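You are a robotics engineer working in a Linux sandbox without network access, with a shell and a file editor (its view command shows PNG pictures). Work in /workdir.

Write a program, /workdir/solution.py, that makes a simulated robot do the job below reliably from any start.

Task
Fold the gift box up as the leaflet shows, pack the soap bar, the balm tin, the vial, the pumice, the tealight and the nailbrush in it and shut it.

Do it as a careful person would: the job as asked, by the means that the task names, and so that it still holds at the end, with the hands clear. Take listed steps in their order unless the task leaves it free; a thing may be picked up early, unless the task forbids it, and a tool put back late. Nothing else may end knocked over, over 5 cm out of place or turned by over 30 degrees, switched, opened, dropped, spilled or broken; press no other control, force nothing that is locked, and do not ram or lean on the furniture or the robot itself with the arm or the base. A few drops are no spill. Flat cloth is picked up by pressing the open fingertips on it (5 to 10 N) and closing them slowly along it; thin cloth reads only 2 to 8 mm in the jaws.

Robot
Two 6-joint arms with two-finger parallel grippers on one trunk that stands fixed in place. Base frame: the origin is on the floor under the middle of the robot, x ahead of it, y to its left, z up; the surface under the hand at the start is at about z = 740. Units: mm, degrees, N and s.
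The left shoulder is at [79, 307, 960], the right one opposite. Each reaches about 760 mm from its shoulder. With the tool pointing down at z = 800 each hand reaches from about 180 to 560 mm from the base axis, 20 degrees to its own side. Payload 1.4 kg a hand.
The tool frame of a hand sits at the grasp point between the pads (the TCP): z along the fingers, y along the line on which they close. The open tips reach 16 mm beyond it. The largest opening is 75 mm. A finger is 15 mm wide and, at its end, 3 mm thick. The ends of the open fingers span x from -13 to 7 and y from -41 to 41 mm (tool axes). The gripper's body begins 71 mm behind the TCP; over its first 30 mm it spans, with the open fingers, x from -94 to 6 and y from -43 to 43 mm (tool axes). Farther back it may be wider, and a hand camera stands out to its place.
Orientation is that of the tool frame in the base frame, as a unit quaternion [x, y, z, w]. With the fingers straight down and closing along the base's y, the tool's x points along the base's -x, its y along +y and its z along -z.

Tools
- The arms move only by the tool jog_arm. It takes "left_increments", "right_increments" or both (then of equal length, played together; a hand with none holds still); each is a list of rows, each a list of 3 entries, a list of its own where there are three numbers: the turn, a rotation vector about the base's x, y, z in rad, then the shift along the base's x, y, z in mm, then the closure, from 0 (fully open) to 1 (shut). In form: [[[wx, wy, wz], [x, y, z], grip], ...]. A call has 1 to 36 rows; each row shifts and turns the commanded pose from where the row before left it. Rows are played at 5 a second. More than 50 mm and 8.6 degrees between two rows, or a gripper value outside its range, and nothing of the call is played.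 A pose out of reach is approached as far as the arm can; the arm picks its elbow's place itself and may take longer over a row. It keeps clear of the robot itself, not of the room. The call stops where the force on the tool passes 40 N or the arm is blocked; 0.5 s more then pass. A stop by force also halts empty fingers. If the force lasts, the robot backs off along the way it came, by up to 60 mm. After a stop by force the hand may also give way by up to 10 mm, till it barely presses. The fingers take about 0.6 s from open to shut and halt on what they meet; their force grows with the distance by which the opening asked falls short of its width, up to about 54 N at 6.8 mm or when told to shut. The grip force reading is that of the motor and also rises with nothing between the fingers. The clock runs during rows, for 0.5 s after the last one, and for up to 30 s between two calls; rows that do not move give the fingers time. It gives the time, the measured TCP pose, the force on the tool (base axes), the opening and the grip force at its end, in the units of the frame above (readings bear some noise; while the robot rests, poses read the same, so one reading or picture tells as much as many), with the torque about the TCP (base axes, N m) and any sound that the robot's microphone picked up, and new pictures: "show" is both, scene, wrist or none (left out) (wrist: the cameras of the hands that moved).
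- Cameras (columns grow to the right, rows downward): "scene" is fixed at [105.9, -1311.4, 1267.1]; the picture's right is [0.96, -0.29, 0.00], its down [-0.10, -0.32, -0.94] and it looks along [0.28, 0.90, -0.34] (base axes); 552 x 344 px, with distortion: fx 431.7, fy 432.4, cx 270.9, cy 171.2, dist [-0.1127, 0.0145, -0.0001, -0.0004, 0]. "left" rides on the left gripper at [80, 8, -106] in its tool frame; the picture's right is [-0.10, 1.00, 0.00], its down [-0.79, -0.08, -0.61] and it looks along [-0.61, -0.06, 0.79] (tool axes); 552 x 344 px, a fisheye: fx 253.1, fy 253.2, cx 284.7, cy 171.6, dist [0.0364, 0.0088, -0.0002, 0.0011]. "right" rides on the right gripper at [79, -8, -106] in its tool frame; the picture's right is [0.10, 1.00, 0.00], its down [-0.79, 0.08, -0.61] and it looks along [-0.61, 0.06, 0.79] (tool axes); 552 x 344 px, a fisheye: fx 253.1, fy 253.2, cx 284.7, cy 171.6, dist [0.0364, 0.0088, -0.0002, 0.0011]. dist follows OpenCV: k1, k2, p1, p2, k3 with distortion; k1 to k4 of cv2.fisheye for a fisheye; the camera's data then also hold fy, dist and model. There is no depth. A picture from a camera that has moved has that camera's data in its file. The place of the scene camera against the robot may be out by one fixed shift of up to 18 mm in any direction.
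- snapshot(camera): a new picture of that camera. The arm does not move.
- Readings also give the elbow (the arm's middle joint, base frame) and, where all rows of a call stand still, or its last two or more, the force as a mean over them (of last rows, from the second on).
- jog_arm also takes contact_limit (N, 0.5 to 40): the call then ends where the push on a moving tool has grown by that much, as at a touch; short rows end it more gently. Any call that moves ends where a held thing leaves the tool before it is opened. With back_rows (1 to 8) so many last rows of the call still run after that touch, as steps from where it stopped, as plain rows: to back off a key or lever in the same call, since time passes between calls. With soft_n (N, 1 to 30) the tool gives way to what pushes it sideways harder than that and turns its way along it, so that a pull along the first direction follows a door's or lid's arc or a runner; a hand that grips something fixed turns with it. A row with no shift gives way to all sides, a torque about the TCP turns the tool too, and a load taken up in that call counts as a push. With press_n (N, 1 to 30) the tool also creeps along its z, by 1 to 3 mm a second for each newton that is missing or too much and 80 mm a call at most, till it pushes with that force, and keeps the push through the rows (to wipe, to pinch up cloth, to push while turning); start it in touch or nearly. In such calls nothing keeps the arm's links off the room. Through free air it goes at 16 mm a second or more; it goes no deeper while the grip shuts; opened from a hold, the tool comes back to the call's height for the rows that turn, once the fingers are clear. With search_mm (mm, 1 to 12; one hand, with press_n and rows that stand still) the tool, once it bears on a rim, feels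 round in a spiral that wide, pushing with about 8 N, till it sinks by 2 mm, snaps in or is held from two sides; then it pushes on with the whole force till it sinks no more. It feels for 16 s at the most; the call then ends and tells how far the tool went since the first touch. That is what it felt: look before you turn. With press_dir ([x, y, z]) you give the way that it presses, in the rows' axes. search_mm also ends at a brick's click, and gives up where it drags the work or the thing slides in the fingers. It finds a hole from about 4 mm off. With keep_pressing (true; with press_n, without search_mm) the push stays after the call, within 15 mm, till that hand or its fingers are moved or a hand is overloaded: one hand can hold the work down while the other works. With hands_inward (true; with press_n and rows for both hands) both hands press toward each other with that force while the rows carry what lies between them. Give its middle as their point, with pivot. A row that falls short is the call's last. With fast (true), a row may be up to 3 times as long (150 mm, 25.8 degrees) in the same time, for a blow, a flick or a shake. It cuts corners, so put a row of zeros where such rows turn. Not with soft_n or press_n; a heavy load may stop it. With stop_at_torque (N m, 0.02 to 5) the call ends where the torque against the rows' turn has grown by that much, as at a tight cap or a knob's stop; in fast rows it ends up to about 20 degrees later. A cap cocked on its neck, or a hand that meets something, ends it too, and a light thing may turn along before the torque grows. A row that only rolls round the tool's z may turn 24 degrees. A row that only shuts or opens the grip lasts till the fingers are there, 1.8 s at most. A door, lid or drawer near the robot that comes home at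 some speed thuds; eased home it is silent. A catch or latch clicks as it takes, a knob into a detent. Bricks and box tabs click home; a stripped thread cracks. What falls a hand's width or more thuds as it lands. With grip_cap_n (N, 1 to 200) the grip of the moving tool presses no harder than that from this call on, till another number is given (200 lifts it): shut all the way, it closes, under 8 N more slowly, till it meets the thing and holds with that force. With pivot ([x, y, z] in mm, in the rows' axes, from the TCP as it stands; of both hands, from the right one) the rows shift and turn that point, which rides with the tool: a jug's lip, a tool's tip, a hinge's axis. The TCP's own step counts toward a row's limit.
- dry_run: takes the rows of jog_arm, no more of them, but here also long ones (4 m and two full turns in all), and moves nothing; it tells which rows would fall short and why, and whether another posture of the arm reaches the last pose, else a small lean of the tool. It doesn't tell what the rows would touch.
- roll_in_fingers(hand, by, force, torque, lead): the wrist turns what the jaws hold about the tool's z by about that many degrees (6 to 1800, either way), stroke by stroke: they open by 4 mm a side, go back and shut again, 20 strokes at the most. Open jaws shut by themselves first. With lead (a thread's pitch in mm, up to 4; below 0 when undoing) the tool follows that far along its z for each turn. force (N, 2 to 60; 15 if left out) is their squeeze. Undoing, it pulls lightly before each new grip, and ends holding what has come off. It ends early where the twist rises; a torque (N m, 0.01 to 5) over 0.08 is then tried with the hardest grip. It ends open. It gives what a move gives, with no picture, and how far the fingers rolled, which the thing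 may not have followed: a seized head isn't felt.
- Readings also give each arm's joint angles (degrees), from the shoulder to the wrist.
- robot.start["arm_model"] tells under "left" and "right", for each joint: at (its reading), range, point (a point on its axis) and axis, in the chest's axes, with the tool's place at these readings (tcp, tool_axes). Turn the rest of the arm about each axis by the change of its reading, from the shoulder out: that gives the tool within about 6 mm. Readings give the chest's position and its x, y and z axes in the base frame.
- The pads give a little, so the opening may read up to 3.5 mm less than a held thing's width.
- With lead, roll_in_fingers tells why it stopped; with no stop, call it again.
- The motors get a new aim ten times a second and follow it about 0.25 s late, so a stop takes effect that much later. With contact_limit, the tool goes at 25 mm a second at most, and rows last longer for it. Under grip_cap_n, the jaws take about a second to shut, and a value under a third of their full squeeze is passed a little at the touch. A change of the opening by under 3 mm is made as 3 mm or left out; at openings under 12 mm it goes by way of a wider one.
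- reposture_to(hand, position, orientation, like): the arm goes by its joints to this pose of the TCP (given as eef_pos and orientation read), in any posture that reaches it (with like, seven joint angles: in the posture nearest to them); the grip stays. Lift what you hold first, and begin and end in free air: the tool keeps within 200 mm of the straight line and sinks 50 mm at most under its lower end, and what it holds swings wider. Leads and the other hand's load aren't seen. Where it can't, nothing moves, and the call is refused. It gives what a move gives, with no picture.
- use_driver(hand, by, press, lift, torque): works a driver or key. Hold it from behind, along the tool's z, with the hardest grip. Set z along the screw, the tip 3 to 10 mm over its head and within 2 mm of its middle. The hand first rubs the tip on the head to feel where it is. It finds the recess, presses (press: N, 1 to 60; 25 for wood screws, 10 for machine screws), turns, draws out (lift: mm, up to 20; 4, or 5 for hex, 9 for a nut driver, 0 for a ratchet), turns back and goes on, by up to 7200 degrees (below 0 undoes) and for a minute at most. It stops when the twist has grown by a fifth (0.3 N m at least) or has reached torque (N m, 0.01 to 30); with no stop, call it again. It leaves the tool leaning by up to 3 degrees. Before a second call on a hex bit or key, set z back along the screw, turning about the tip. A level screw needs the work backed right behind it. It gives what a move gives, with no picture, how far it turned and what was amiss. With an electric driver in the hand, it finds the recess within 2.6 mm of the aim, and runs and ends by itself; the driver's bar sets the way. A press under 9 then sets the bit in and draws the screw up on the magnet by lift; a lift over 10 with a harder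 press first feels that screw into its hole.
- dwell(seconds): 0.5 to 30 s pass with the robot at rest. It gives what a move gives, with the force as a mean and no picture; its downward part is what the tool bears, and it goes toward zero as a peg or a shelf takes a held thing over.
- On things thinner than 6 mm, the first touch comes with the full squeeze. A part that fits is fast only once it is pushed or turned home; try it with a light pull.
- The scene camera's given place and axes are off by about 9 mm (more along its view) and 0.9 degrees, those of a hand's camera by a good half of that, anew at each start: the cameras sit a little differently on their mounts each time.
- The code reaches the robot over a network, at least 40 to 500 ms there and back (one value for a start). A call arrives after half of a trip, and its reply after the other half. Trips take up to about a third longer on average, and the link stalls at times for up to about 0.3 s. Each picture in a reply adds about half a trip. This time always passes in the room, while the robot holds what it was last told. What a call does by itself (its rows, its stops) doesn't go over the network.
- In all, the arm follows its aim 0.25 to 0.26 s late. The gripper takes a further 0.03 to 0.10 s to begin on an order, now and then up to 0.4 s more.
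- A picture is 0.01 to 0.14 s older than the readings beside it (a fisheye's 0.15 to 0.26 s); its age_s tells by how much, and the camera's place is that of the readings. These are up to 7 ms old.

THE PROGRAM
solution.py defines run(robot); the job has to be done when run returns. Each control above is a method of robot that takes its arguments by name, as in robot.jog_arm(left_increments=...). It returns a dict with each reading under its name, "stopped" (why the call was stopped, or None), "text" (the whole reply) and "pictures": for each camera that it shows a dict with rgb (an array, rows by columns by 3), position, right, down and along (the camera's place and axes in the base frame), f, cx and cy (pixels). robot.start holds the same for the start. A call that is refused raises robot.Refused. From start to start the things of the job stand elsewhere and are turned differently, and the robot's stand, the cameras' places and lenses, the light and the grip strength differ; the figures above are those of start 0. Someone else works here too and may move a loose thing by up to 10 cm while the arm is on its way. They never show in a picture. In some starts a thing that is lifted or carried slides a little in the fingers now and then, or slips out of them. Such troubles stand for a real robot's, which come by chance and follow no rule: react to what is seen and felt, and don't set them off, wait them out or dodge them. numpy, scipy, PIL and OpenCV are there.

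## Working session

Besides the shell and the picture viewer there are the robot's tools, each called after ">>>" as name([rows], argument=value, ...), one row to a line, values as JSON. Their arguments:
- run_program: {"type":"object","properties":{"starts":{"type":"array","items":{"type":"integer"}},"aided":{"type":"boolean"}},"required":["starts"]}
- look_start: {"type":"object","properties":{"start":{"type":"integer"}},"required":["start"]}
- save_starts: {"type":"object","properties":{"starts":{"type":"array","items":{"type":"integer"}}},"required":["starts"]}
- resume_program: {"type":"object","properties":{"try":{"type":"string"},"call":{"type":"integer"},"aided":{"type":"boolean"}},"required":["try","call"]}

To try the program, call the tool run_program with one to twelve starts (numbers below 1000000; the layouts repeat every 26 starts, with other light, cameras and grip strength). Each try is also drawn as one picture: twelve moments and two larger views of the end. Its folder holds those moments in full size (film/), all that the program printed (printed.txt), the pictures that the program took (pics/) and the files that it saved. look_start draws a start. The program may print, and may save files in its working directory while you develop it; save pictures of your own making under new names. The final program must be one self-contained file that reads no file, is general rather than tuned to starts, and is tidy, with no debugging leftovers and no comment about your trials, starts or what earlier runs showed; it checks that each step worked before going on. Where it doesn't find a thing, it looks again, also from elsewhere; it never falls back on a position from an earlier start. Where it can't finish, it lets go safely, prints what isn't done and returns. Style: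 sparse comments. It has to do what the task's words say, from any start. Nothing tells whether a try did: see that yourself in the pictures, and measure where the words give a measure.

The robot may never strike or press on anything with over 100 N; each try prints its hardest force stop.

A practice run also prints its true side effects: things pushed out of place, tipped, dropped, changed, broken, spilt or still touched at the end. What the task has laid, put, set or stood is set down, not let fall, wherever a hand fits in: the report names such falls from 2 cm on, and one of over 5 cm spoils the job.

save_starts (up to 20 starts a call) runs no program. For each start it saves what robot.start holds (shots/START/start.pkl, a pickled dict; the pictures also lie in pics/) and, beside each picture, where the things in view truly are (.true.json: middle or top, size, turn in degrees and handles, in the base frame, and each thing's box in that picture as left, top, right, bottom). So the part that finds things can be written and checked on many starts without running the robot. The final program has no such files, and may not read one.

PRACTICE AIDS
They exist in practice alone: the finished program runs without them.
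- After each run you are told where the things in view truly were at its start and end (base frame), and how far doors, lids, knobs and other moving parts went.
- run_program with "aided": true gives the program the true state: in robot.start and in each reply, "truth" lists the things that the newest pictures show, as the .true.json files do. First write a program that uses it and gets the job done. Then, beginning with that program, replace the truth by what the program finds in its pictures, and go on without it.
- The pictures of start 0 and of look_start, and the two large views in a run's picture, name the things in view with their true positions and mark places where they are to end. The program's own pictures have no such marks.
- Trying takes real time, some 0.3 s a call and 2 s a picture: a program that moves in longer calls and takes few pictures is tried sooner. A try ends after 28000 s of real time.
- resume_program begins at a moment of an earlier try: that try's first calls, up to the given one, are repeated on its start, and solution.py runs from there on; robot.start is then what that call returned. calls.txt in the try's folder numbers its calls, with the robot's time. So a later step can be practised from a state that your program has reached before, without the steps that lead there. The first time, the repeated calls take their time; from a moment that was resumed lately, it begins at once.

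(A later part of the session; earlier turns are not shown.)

```bash
cd /workdir; cat src/f_moves.py
```

```text
# ---------------------------------------------------------------- keeping clear


def make_hand():
    """Balls that cover a hand: place in the tool frame, radius, and the finger that carries each (or 0)."""
    balls = []
    for s in (1, -1):
        for h, t in ((2, 3.2), (14, 5.5), (28, 8.3), (42, 13.5), (56, 19), (68, 24)):
            balls += [(7 - t / 2, s * t / 2, 16 - h, t / 2, s), (-h / 2, s * t / 3, 16 - h, 1 + t / 3, s),
                      (-5 - h, s * t / 4, 16 - h, 1 + t / 3, s)]
        balls.append((-87, s * 21, -56, 8, s))
    balls += [(x, s * y, z, 9, 0) for x, y, z in ((-85, 35, -76), (-58, 36, -75), (-32, 37, -73), (-4, 34, -69), (-44, 25, -112)) for s in (1, -1)]
    balls += [(x, 0, z, r, 0) for x, z, r in ((-88, -72, 9), (-88, -107, 9), (-2, -75, 9), (-2, -112, 9), (-44, -95, 22), (-43, -130, 22),
                                              (32, -120, 9), (60, -126, 9), (80, -110, 10), (92, -121, 13))]
    return np.array(balls, float)


HAND = make_hand()
FINGERS = int(np.count_nonzero(HAND[:, 4]))
# Balls over the forearm and the two links of the wrist, each in its own frame.
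LINKS = (vec((0, 27, -243, 80), (0, 12, -150, 32), (0, 25, -105, 34), (0, 16, -50, 40), (0, -3, 0, 48)),
         vec((0, -49, 70, 27), (0, -77, 56, 28), *[(s * x, y, z, r) for x, y, z, r in ((20, -25, 4, 27), (21, -72, 85, 11), (11, -91, 82, 15)) for s in (1, -1)]),
         vec((17, 0, 0, 29), (-22, 0, -15, 27), (-44, 0, 8, 30)))
LINK_RADII = np.concatenate(LINKS)[:, 3]
# Something to stay above: middle, heading, half sizes and top.
Block = namedtuple("Block", "at turn half top")
TRUNK = Block(vec(-145, 0), 0, vec(300, 420), 850)
SHOULDERS = [Block(vec(60, y), 0, vec(45, 45), 1020) for y in (-300, 300)]
PARKED = vec(-12, 0, 90, 75, 90, 0)
UP = vec(0, 0, 1)
SHUT = 1.0


def tool(yaw, lean_u=0.0, lean_v=0.0):
    """Tool axes: the fingers' slanted edge faces yaw, and the hand leans toward +u and +v by so many degrees."""
    return spin(vec(-lean_v, lean_u, 0)) @ rz(yaw) @ DOWN


def beyond(block, xy):
    """How far places lie outside a block."""
    X = np.abs((xy - block.at) @ rz(block.turn)[:2, :2]) - block.half
    return np.linalg.norm(np.maximum(X, 0), axis=-1) + np.minimum(X.max(-1), 0)


def gap_to_blocks(balls, blocks):
    gap = np.inf
    for block in blocks:
        out, over = beyond(block, balls[:, :2]), balls[:, 2] - block.top
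        gap = min(gap, (np.hypot(np.maximum(out, 0), np.maximum(over, 0)) + np.minimum(np.maximum(out, over), 0) - balls[:, 3]).min())
    return gap


def closure(width):
    return 1 - width / 75


def low_corner(R, y=0.0):
    """The lowest point of a fingertip's end."""
    return vec(-0.5 - 7 * np.clip(R[2, 0] / 0.1, -1, 1), y, 16)


def make_skin():
    """Points on the four long edges of the shut fingers, from the middle of their tip."""
    h = np.arange(0, 71, 2.0)
    thick = np.interp(h, (0, 30, 40, 71), (3, 8.3, 12.8, 25.6))
    return np.concatenate([np.c_[x, s * thick, -h] for s in (1, -1) for x in (7.5 + 0 * h, -7.5 - h)])


FINGER_SKIN = make_skin()


def by_cost(*ranges):
    """All combinations of (values, best, cost per unit), the cheapest first."""
    grid = np.array(np.meshgrid(*[r[0] for r in ranges], indexing="ij"), float).reshape(len(ranges), -1).T
    cost = sum(((grid[:, k] - best) * weight) ** 2 for k, (_, best, weight) in enumerate(ranges))
    return grid[np.argsort(cost, kind="stable")]


def arm_points(hand, p, R, at, axes):
    yaw = axes[4] * np.sign(axes[4] @ (at[4] - at[3]))
    frames = (at[3], axes[3], unit(at[3] - at[2])), (at[3], axes[3], yaw), (at[4], yaw, R[:, 2])
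    return np.concatenate([p + hand @ R.T] + [o + link[:, :3] @ (x, skew(z) @ x, z) for link, (o, x, z) in zip(LINKS, frames)])


def gap_between(a, b):
    """Between two arms' balls; the robot itself keeps a margin free, going by its readings."""
    reach = a[:, None, 3] + b[None, :, 3]
    return min((cdist(a[:, :3], b[:, :3]) - reach).min(), (cdist(a[:, 4:], b[:, 4:]) - reach).min() - 3)


def paces(a, b):
    """The distance between two sets of joint angles, in steps of about a centimetre."""
    return np.abs((b - a) / (1.5, 1.5, 2, 3, 4, 6)).max(-1)


def grow_path(arm, goal, clear):
    """Grow two random trees of joint angles toward each other."""
    random, trees = np.random.default_rng(0), [[[arm.goal]], [[goal]]]

    def extend(tree, q):
        branch = tree[int(np.argmin(paces(np.array([b[-1] for b in tree]), q)))]
        q = branch[-1] + (q - branch[-1]) * min(1, 5 / (paces(branch[-1], q) + 1e-9))
        if arm.room(q) > 0 and clear(branch[-1], q):
            tree.append(branch + [q])
            return True

    for k in range(900):
        near, far = trees[k % 2], trees[1 - k % 2]
        if extend(near, near[random.integers(len(near))][-1] + random.normal(size=6) * (12, 12, 16, 24, 24, 36)):
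            while extend(far, near[-1][-1]):
                if paces(far[-1][-1], near[-1][-1]) < 1e-3:
                    rough, path = trees[0][-1] + trees[1][-1][-2::-1], [arm.goal]
                    while len(rough) > 1:
                        rough = rough[next(n for n in range(len(rough) - 1, 0, -1) if n == 1 or clear(rough[0], rough[n])):]
                        path.append(rough[0])
                    return path


class Mover(Cell):
    """Chooses poses that are in reach and clear, and travels between them."""

    def __init__(self, robot):
        super().__init__(robot)
        self.blocks = {"trunk": TRUNK}
        self.holder = self.held = self.pressing = None
        self.room, self.margin = np.inf, 0

    def rehearse(self, step, box):
        """The least room that a step would have with the box at a place; nothing moves."""
        twin = copy(self)
        twin.arms = {name: copy(arm) for name, arm in self.arms.items()}
        twin.left, twin.right = twin.arms.values()
        twin.robot, twin.holder, twin.box, twin.angles, twin.room = None, None, box, dict(self.angles), np.inf
        for arm in twin.arms.values():
            arm.goal, arm.exit = PARKED, []
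        try:
            step(twin)
        except Trouble:
            return -np.inf
        return twin.room

    def need(self, arm, room):
        self.room = min(self.room, room)
        if room < 2:
            raise Trouble(f"the {arm.name} hand has no room for its next move")

    def expect(self, arm, low, high, what):
        if self.robot and not low <= arm.width <= high:
            raise Trouble(f"the {arm.name} hand does not feel {what} between its fingers")

    def balls(self, arm, q=None, grip=None):
        """Balls over hand and forearm: true place, radius, and place as the readings have it."""
        local = HAND[:, :3] + np.outer(HAND[:, 4], (0, 37.5 * (1 - (arm.grip if grip is None else grip)), 0))
        local, q = np.r_[local, arm.load[:, :3]], arm.goal if q is None else q
        true, read = arm_points(local, *arm.true_chain(q)), arm_points(local, *arm.chain(q))
        return np.c_[true, np.r_[HAND[:, 3], arm.load[:, 3], LINK_RADII], read]

    def gap_to_box(self, balls, angles, skip=()):
        P, gap = (balls[:, :3] - vec(*self.box[:2], TABLE)) @ rz(self.box[2]), np.inf
        for name, (R, t) in fold_frames(angles).items():
            if name not in skip:
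                X = (P - t) @ R
                gap = min(gap, (np.hypot(np.maximum(outside(name, X[:, :2]), 0), X[:, 2] - CARD / 2) - balls[:, 3]).min())
        return gap - CARD / 2

    def gap_to_trunk(self, balls):
        return gap_to_blocks(balls[:, [4, 5, 6, 3]], [TRUNK, *SHOULDERS]) - 11.5

    def gap_to_room(self, balls):
        low = (balls[:, 2] - balls[:, 3]).min()
        return min(low - TABLE, gap_to_blocks(balls, [block for block in self.blocks.values() if block.top > low - 30]))

    def fingers(self, aim, grip=None):
        """The balls over the fingers alone, at an aim."""
        p, R = self.tool_pose(aim)
        local = HAND[:FINGERS, :3] + np.outer(HAND[:FINGERS, 4], (0, 37.5 * (1 - (aim.grip if grip is None else grip)), 0))
        return np.c_[p + local @ R.T, HAND[:FINGERS, 3]]

    def rate(self, arm, aims, avoid=None, shapes=None, least=-np.inf):
        """The least room along aims (mm, or like amounts), and the balls that the arm sweeps."""
        q, grip, room, swept = None, arm.grip, np.inf if aims else -np.inf, []
        for aim in aims:
            q, free = arm.solve(*self.tool_pose(aim), q)
            room = min(room, 2.5 * free)
            if room < least:
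                break
            grip = grip if aim.grip is None else aim.grip
            balls = self.balls(arm, q, grip)
            lead = arm.strain(q, aim.point, rz(self.box[2]) @ aim.push)
            swept += [balls[9:], self.balls(arm, q + lead, grip)[FINGERS:] if aim.push.any() else balls[-1:]]
            room = min(room, 2.5 * arm.room(q + lead), self.gap_to_room(balls[FINGERS:]), 2 - self.margin + self.gap_to_trunk(np.concatenate(swept[-2:])),
                       self.gap_to_room(balls[:FINGERS][HAND[:FINGERS, 2] < -20]),
                       *[5 + self.gap_to_box(balls[FINGERS:], shape) for shape in ([aim.shape or self.angles] + (shapes or []))])
            if avoid is not None:
                room = min(room, *[gap_between(b, avoid) - self.margin for b in swept[-2:]])
            if room < least:
                break
        return room, np.concatenate(swept or [np.zeros((0, 7))])

    def fitting(self, arm, options, make, enough=14, **limits):
        """(room, option, swept balls): first those with room enough, in their order, then the tight ones."""
        tight = []
        for option in options:
            room, swept = self.rate(arm, make(*option), least=2, **limits)
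            if room >= enough:
                yield room, option, swept
            elif room >= 2:
                tight.append((room, option, swept))
        yield from sorted(tight, key=lambda t: -t[0])

    def choose(self, arm, options, make, **limits):
        room, option, _ = next(self.fitting(arm, options, make, **limits), (0, None, None))
        self.need(arm, room)
        return option

    def way(self, arm, goal, grip):
        """Joint angles to pass through on a clear way to the goal, or None."""
        if self.robot is None:
            return [goal]
        others, known = self.balls(self.other(arm)), {}

        def gap(q):
            balls = self.balls(arm, q, grip)
            return vec(self.gap_to_room(balls), self.gap_to_box(balls, self.angles), gap_between(balls, others), self.gap_to_trunk(balls))

        ends = [(q, np.maximum(gap(q) - (3, 3, 1, 2), (-30, -30, -2, -3))) for q in (arm.goal, goal)]

        def free(q):
            need = np.min([least + max(0, paces(q, end) - 4) * vec(1, 1, 0.5, 0.3) for end, least in ends] + [(14, 14, 14, 5)], axis=0)
            return (gap(q) > need).all()

        def clear(a, b):
            key = a.tobytes() + b.tobytes()
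            if key not in known:
                count = int(paces(a, b)) + 1
                known[key] = all(free(a + (b - a) * k / count) for k in sorted(range(1, count + 1), key=lambda k: k * 7 % count))
            return known[key]

        def asides(q):
            shifts = [vec(-out, -up, -fold, 0, 0, 0) for out in (0, 20, 45) for up, fold in ((0, 0), (8, 0), (18, 0), (30, -10))]
            return [np.clip(q + d, arm.low + 2, arm.high - 2) for d in shifts]

        paths = sorted(([arm.goal, a, b, goal] for a in asides(arm.goal) for b in asides(goal)),
                       key=lambda path: sum(map(paces, path, path[1:])))
        path = next((p for p in paths if clear(p[0], p[1]) and clear(p[2], p[3]) and clear(p[1], p[2])), None)
        path = path or grow_path(arm, goal, clear)
        return path and path[1:]

    def travel(self, arm, goal, grip=None, alone=False, **options):
        """Go through free air to joint angles or an aim, sending the other arm aside if need be."""
        self.leave(arm)
        if isinstance(goal, Aim):
            goal, grip = self.joints(arm, goal), goal.grip
        grip, other = arm.grip if grip is None else grip, self.other(arm)
        if not alone and not other.exit and gap_between(self.balls(arm, goal, grip), self.balls(other)) < 20:
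            self.park(other)
        path = self.way(arm, goal, min(grip, arm.grip))
        if path is None and not alone:
            self.park(other)
            path = self.way(arm, goal, min(grip, arm.grip))
        if path is None:
            raise Trouble(f"the {arm.name} hand finds no clear way")
        track, q0 = [], arm.goal
        for q in path:
            poses = [arm.chain(q0 + t * (q - q0))[:2] for t in np.linspace(0, 1, 7)]
            size = max(max(np.linalg.norm(b[0] - a[0]) / 40, np.linalg.norm(spin_of(b[1] @ a[1].T)) / 7.5)
                       for a, b in zip(poses, poses[1:]))
            count = int(np.ceil(6 * size - 1e-6))
            track += [(q0 + (q - q0) * k / count, grip, np.zeros(6)) for k in range(1, count + 1)]
            q0 = q
        return self.run({arm: track or [(goal, grip, np.zeros(6))]}, **{"rest": 1, **options})

    def park(self, arm):
        if arm.exit or paces(arm.goal, PARKED) > 2:
            self.travel(arm, PARKED, alone=True)

    def run(self, tracks, **options):
        """Play tracks that must not be stopped."""
        reply = self.play(tracks, **options)
        ends = {arm: track[-1:] for arm, track in tracks.items() if track}
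        if not reply["stopped"] and 0 < max([0] + [paces(arm.goal, end[0][0]) for arm, end in ends.items()]) < 3:
            reply = self.play(ends, **{**options, "rest": 2})
        if reply["stopped"]:
            raise Trouble("a move was stopped: " + str(reply["stopped"]))
        for arm, end in ends.items():
            if paces(arm.goal, end[0][0]) > 0.7:
                self.margin += 4
                raise Trouble(f"the {arm.name} hand fell short of where it was sent")
        return reply

    def move(self, arm, aims, step=12.0, **options):
        return self.together({arm: aims}, step, **options)

    def together(self, plans, step=12.0, **options):
        return self.run(self.sweep(plans, step), **options)

    def insist(self, arm, aims, step, **options):
        """Move through aims although card slides between the pads."""
        for aim in aims:
            for _ in range(3):
                stopped = self.play(self.sweep({arm: [aim]}, step), **options)["stopped"]
                if not stopped:
                    break
                if "held thing" not in stopped:
                    raise Trouble("a move was stopped: " + stopped)

    def leave(self, *arms):
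        """Let go of the box."""
        plans = {arm: arm.exit for arm in arms if arm.exit}
        for arm in plans:
            arm.exit, self.holder = [], None if arm is self.holder else self.holder
        if len({len(aims) for aims in plans.values()}) > 1:
            groups = [{arm: aims} for arm, aims in plans.items()]
        else:
            groups = [plans] if plans else []
        for group in groups:
            self.together({arm: aims[:-1] for arm, aims in group.items()}, rest=2)
            self.together({arm: aims[-1:] for arm, aims in group.items()}, 14)

    def wait(self, seconds):
        if self.robot:
            self.take(self.robot.dwell(seconds=seconds))

    def back_off(self):
        """After trouble: loosen the grips and draw both hands up and away from whatever they touch."""
        self.holder = None
        for arm in self.arms.values():
            p, R = self.to_box(*arm.true_chain(arm.goal)[:2])
            grip = min(arm.grip, max(0, closure(arm.width + 16)))
            arm.exit, arm.hold, arm.load = [], None, arm.load[:0]
            away = unit(UP - R[:, 2])
            for shift in 0 * away, 30 * away, 75 * away + (0, 25 * arm.side, 0):
                if self.gap_to_box(self.balls(arm), self.angles) < 25 or p[2] < 70:
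                    try:
                        self.play(self.sweep({arm: [Aim(p + shift, R, np.zeros(3), grip)]}, 8), rest=2, grip_cap_n=200)
                    except Trouble:
                        break

    def hold_aims(self, arm, force, u, v, yaw, lean_u, lean_v):
        R = tool(arm.side * yaw, lean_u, arm.side * lean_v)
        at, tip = vec(u, v, CARD), low_corner(R)
        return [Aim(at + (0, 0, 62), R, tip, 1.0), Aim(at + (0, 0, 9), R, tip), Aim(at, R, tip, push=vec(0, 0, -3)),
                Aim(at, R, tip, push=vec(0, 0, -force))]

    def prepare(self, arm, options, make, places, force):
        """Bring a hand to the start of its best option while the other presses the box's floor down at one of the places."""
        other, best = self.other(arm), (0, None, None)
        leans = by_cost((range(-80, 81, 20), -20, 0.4), (range(-45, 16, 15), -10, 1), (range(0, 41, 10), 20, 1),
                        (range(len(places)), 0, 15))
        holds = [(*places[int(k)], *o) for *o, k in leans[:200]]
        if self.holder is other and self.held[:2] in places:
            holds.insert(0, self.held)

        def pressing(*hold):
            down = self.hold_aims(other, force, *hold)
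            fingers = self.fingers(down[-1], SHUT)
            return down[::-3] if min(self.gap_to_box(fingers, shape, ("floor",)) for shape in shapes) > 6 else []

        for room, option, swept in islice(self.fitting(arm, options, make), 8):
            shapes = [aim.shape for aim in make(*option) if aim.shape] + [self.angles]
            free, hold, _ = next(self.fitting(other, holds, pressing, 10, avoid=swept, shapes=shapes), (0, None, None))
            best = max(best, (min(room, free), option, hold), key=lambda b: b[0])
            if best[0] >= 10:
                break
        self.note(arm, best)
        room, option, hold = best
        self.need(arm, room)
        if self.holder is not other or hold is not self.held:
            self.leave(other)
        self.travel(arm, make(*option)[0])
        down = self.hold_aims(other, force, *hold)
        if self.holder is None:
            self.travel(other, down[0], alone=True)
            self.move(other, down[1:2], 16)
        self.move(other, down[3 if self.holder else 2:], 5, rest=1)
        self.holder, self.held, self.pressing = other, hold, down[-1]
        other.exit = [down[2], down[1], down[0]._replace(grip=None)]
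        return option

    def note(self, arm, best):
        pass
```

```bash
cd /workdir; cat src/e_cell.py src/j_job.py src/z_run.py
```

```text
# ---------------------------------------------------------------- robot and belief

TIP = vec(-0.5, 0, 16)
# A point of the tool at a place in the box frame, with the tool's axes, its closure, its push and the creases' angles then.
Aim = namedtuple("Aim", "at R point grip push shape", defaults=(TIP, None, np.zeros(3), None))
ONE_VIEW = np.diag(np.r_[[0.15] * 3, [0.7] * 3] ** 2)


class Cell:
    """The two arms, and a Gaussian belief about their errors and the box's place."""

    def __init__(self, robot):
        self.robot, self.reply = robot, robot.start
        self.arms = {h: Arm(h, robot.start) for h in HANDS}
        self.left, self.right = self.arms["left"], self.arms["right"]
        for arm in self.arms.values():
            arm.read(robot.start)
        self.box = WORK * (1, 1, 0)
        self.angles = dict(FLAT)
        self.cover = np.diag(np.r_[ARM_SPREAD, ARM_SPREAD, 12, 12, 3] ** 2)
        self.clicks = 0

    def other(self, arm):
        return self.right if arm is self.left else self.left

    def part(self, arm):
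        return np.arange(len(ARM_SPREAD)) + (0 if arm is self.left else len(ARM_SPREAD))

    def to_world(self, p, R=np.eye(3)):
        B = rz(self.box[2])
        return B @ p + vec(*self.box[:2], TABLE), B @ R

    def to_box(self, p, R=np.eye(3), box=None):
        box = self.box if box is None else box
        B = rz(-box[2])
        return B @ (p - vec(*box[:2], TABLE)), B @ R

    def correct(self, index, H, cover, x, after):
        """Take in a fit that moved H @ state (prior covariance cover) by x and left the covariance after."""
        gain = self.cover[:, index] @ H.T @ np.linalg.inv(cover)
        step = gain @ x
        self.cover = self.cover - gain @ (cover - after) @ gain.T
        for arm in self.arms.values():
            arm.errors = arm.errors + step[self.part(arm)]
        self.box = self.box + step[-3:]

    def learn_mount(self, arm, pic):
        fit = fit_fingers(pic, arm)
        if fit:
            index = self.part(arm)[14:]
            cover = self.cover[np.ix_(index, index)]
            H, noise = np.eye(6), np.linalg.inv(fit[1]) + np.diag([0.05] * 3 + [0.3] * 3) ** 2
            K = cover @ np.linalg.inv(cover + noise)
            self.correct(index, H, cover, K @ (fit[0] - arm.errors[14:]), cover - K @ cover)
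        return fit is not None

    @property
    def belief(self):
        return self.box, dict(self.angles), self.cover.copy(), self.left.errors, self.right.errors

    @belief.setter
    def belief(self, belief):
        self.box, angles, cover, self.left.errors, self.right.errors = belief
        self.angles, self.cover = dict(angles), cover.copy()

    def forget_box(self, mm, deg):
        self.cover[-3:], self.cover[:, -3:] = 0, 0
        self.cover[-3:, -3:] = np.diag([mm, mm, deg]) ** 2

    def glimpse_box(self, arm, pic, loose, mm, deg):
        """Bring the box's place and loose creases (name: spread) near to what a hand picture shows."""
        votes, camera = card_votes(pic), arm.camera()
        x0, spread = np.r_[self.box, [self.angles[n] for n in loose]], np.r_[mm, mm, deg, list(loose.values())]

        def score(x):
            mask = silhouette(pic, *self.to_box(*camera, x[:3]), {**self.angles, **dict(zip(loose, x[3:]))})
            return (votes * mask).sum() - 3 * (((x - x0) / spread) ** 2).sum()

        x = max((climb(score, x0 + np.r_[0, 0, 0, k * spread[3:]], spread) for k in ((0, -1, 1) if loose else (0,))), key=lambda r: r[0])[1]
        self.box, self.angles = x[:3], {**self.angles, **dict(zip(loose, x[3:]))}

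    def see_box(self, arm, pic, loose=None):
        """Update the belief from a hand picture; None if the box is not as expected."""
        index = np.r_[self.part(arm), -3, -2, -1]
        x0 = np.r_[arm.errors, self.box]
        eye, axes = self.to_box(*arm.camera())

        def view(x):
            e, A = self.to_box(*arm.camera(x[:-3]), x[-3:])
            return np.r_[spin_of(A @ axes.T), e - eye]

        H = slopes(view, x0)
        cover = H @ self.cover[np.ix_(index, index)] @ H.T + ONE_VIEW
        fit = fit_box(pic, eye, axes, cover, self.angles, loose or {})
        self.last_fit = fit
        if not fit or fit["count"] < 30 or fit["share"] < 0.45 or fit["x"] @ np.linalg.solve(cover, fit["x"]) > 45:
            return None
        self.correct(index, H, cover, fit["x"], fit["cover"])
        self.angles = fit["angles"]
        return fit

    def take(self, reply):
        self.clicks += str(reply.get("heard")).count("click")
        self.reply = reply
        for arm in self.arms.values():
            arm.read(reply)
            if reply["stopped"] or any(k.startswith(arm.name + " hand out of reach") for k in reply):
                arm.goal, arm.trim, arm.bias, arm.sent = arm.q.copy(), np.zeros(6), np.zeros(6), arm.chain(arm.q)[:2]
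        return reply

    def play(self, tracks, rest=0, show=None, **options):
        """Play joint tracks {arm: [(q, grip, bias), ...]} together, one entry a row."""
        if self.robot is None:
            for arm, track in tracks.items():
                arm.goal, arm.grip, arm.bias = track[-1] if track else (arm.goal, arm.grip, arm.bias)
                arm.q = arm.goal
            return {"stopped": None}
        count = max(len(t) for t in tracks.values()) + rest
        for first in range(0, count, 36):
            call = dict(options)
            for arm, track in tracks.items():
                rows = []
                for k in range(first, min(count, first + 36)):
                    q, arm.grip, arm.bias = track[min(k, len(track) - 1)] if track else (arm.goal, arm.grip, arm.bias)
                    arm.trim = np.clip(arm.trim + q - arm.goal, np.minimum(arm.trim, -FRICTION), np.maximum(arm.trim, FRICTION))
                    arm.goal = q
                    p, R = arm.chain(q + arm.trim + arm.bias)[:2]
                    w, shift = spin_of(R @ arm.sent[1].T), p - arm.sent[0]
                    w, shift = np.array([w, shift]) / max(1, np.linalg.norm(w) / 8.5, np.linalg.norm(shift) / 49)
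                    rows.append([np.radians(w).tolist(), shift.tolist(), float(arm.grip)])
                    arm.sent = arm.sent[0] + shift, spin(w) @ arm.sent[1]
                call[arm.name + "_increments"] = rows
            if show and first + 36 >= count:
                call["show"] = show
            reply = self.take(self.robot.jog_arm(**call))
            if reply["stopped"]:
                break
        return reply

    def tool_pose(self, aim):
        return self.to_world(aim.at - aim.R @ aim.point, aim.R)

    def joints(self, arm, aim, near=None):
        q, room = arm.solve(*self.tool_pose(aim), near)
        if room < 1:
            raise Trouble(f"the {arm.name} hand cannot reach {aim.at.round()} of the box")
        return q

    def sweep(self, plans, step):
        """Joint tracks along straight lines through each arm's aims, in step with each other."""
        tracks = {arm: [(arm.goal, arm.grip, arm.bias)] for arm in plans}
        for aims in zip(*plans.values()):
            legs, size = [], 0
            for arm, aim in zip(plans, aims):
                q, grip, bias = tracks[arm][-1]
                p, R = self.to_box(*arm.true_chain(q)[:2])
                wide = 0 if aim.grip is None else aim.grip - grip
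                point = aim.point + (0, 37.5 * wide * np.sign(aim.point[1]), 0)
                p, w = p + R @ point, spin_of(aim.R @ R.T)
                lead = arm.strain(self.joints(arm, aim, q), aim.point, rz(self.box[2]) @ aim.push) - bias
                size = max(size, np.linalg.norm(aim.at - p) / step, np.linalg.norm(w) / min(6.0, step), np.abs(lead).max() / 1.5)
                legs.append((arm, aim, p, R, point, w, grip, wide, bias, lead))
            for arm, aim, p, R, point, w, grip, wide, bias, lead in legs:
                for t in np.linspace(0, 1, int(size) + 2)[1:]:
                    between = Aim(p + t * (aim.at - p), spin(t * w) @ R, point + t * (aim.point - point))
                    tracks[arm].append((self.joints(arm, between, tracks[arm][-1][0]), grip + t * wide, bias + t * lead))
        return {arm: track[1:] for arm, track in tracks.items()}

    def settle(self, *arms, within=1.2):
        """Work off what the soft joints leave between goal and reading."""
        for _ in range(3):
            off = [a for a in arms if np.linalg.norm(a.chain(a.q)[0] - a.chain(a.goal)[0]) > within]
            if not off:
                break
            for arm in off:
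                arm.trim = np.clip(arm.trim + 0.9 * (arm.goal - arm.q), -2, 2)
            self.play({arm: [] for arm in off}, rest=1)


# ---------------------------------------------------------------- the job


class Job(Packer):
    def attempt(self, act):
        """Gives the trouble that an act ran into, if any."""
        try:
            act()
        except Trouble as trouble:
            self.tell("TROUBLE " + str(trouble))
            self.back_off()
            return trouble

    def repeat(self, act, done, look=None, tries=4):
        """Act and look till the step is done."""
        self.margin = 0
        for _ in range(tries):
            trouble = self.attempt(act)
            if look and self.attempt(look):
                look()
            if done(trouble):
                return
        raise trouble or Trouble("it did not come out as it should")

    def near_first(self):
        return (1, -1) if self.box[1] > 0 else (-1, 1)

    def look_at_side(self, s):
        side, front, back = (name + TAG[s] for name in ("side", "fear", "bear"))
        self.leave(self.left, self.right)
        self.look(self.arm_at(s), vec(0, s * 30, 0), {side: 6 if self.angles[side] > 78 else 45, front: 10, back: 10}, 300)

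    def look_at_tray(self, arm=None, **loose):
        arm = arm or self.arm_at(self.near_first()[0])
        self.look(arm, vec(0, 0, 15), {"sideL": 6, "sideR": 6, **loose} if self.angles["front"] < 70 else loose, 300)

    def look_at_lid(self, arm=None, **loose):
        self.look(arm or self.arm_at(self.near_first()[0]), vec(70, 0, 50), {"back": 8, "lid": 8, **loose}, 310)

    def where_room(self, x, steps, look, enough=7, slack=25):
        step, moved = self.make_room(x, steps, enough, slack)
        if moved:
            look()
        step(self)

    def with_either(self, method):
        return [lambda job, s=s: method(job, job.arm_at(s)) for s in self.near_first()]

    def raise_sides(self):
        self.look(self.right, vec(0, 0, 0), {}, 300)
        for s in (-1, 1):
            self.repeat(partial(self.fold_side, s), lambda failed: self.angles["side" + TAG[s]] > 78, partial(self.look_at_side, s))

    def fold_ears(self):
        def fold(job, s, e):
            job.hold_still(job.arm_at(-s))
            job.fold_ear(s, e, *((154, 94) if e > 0 else (148, 85)))

        for e, x in ((1, 350), (-1, 380)):
            for s in (-1, 1):
                self.repeat(partial(self.where_room, x, [partial(fold, s=s, e=e)], self.look_at_tray, 2, 15), lambda failed: not failed,
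                            partial(self.look_at_tray, self.arm_at(s)))

    def hold_still(self, arm):
        if not arm.exit:
            self.hold_sides([arm], by_cost(((0,), 0, 0), ((-25, -10, 5), -10, 1)))

    def bend_front(self):
        self.repeat(partial(self.where_room, 385, [partial(Job.tilt, e=-1)], self.look_at_tray, 7, 10), lambda failed: self.angles["front"] > 16,
                    partial(self.look_at_tray, front=15))

    def fold_front(self):
        self.repeat(partial(self.where_room, 385, self.with_either(Job.roll_front), partial(self.look_at_tray, front=5)), lambda failed: not failed,
                    lambda: (self.leave(self.left, self.right), self.look_at_tray(front=25)))

    def bend_back(self):
        self.repeat(partial(self.where_room, 360, [partial(Job.tilt, e=1)], self.look_at_tray, 7, 40), lambda failed: self.angles["back"] > 9,
                    partial(self.look_at_lid, back=12, lid=3))

    def raise_back(self):
        self.repeat(partial(self.where_room, 340, self.with_either(Job.raise_lid), self.look_at_lid, 6, 10),
                    lambda failed: self.angles["back"] + self.angles["lid"] > 42, partial(self.look_at_lid, back=20))

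    def fold_wings(self):
        for s in (-1, 1):
            name = "wing" + TAG[s]
            self.repeat(partial(self.where_room, 340, [partial(Job.fold_wing, s=s)], self.look_at_lid, 5), lambda failed: self.angles[name] > 70,
                        partial(self.look_at_lid, self.arm_at(s), **{name: 25}))

    def fold_flap(self):
        self.repeat(partial(self.where_room, 340, self.with_either(Job.bend_flap), self.look_at_lid), lambda failed: not failed,
                    lambda: (self.leave(self.left, self.right), self.look_at_lid(flap=20)))

    def pack_all(self):
        for name in sorted(THINGS, key=lambda n: (self.spots[n].at[1] > 0, self.spots[n].at[0])):
            self.repeat(partial(self.pack, name), lambda failed: name in self.packed, tries=7)

    def shut(self):
        self.repeat(partial(self.where_room, 340, self.with_either(Job.shut_lid), self.look_at_lid, 4),
                    lambda failed: self.angles["back"] + self.angles["lid"] > 170, partial(self.look_at_lid, back=20, lid=40))

    def stand_clear(self):
        for arm in self.arms.values():
            try:
                self.park(arm)
            except Trouble:
                self.back_off()


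STEPS = {
    "find the box and the things": Job.survey, "fold up the sides": Job.raise_sides, "fold in the ears": Job.fold_ears,
    "fold up the front wall": Job.bend_front, "roll the wall over the ears": Job.fold_front,
    "bend the back wall": Job.bend_back, "raise the lid": Job.raise_back, "fold the wings": Job.fold_wings, "fold the flap": Job.fold_flap,
    "pack the things": Job.pack_all, "shut the lid": Job.shut,
}


def run(robot):
    job, left = Job(robot), list(STEPS)
    try:
        for step in STEPS.values():
            step(job)
            left.pop(0)
    except (Trouble, robot.Refused) as trouble:
        print(f"Not done: {', '.join(left)} ({trouble})")
        job.back_off()
    job.stand_clear()
```

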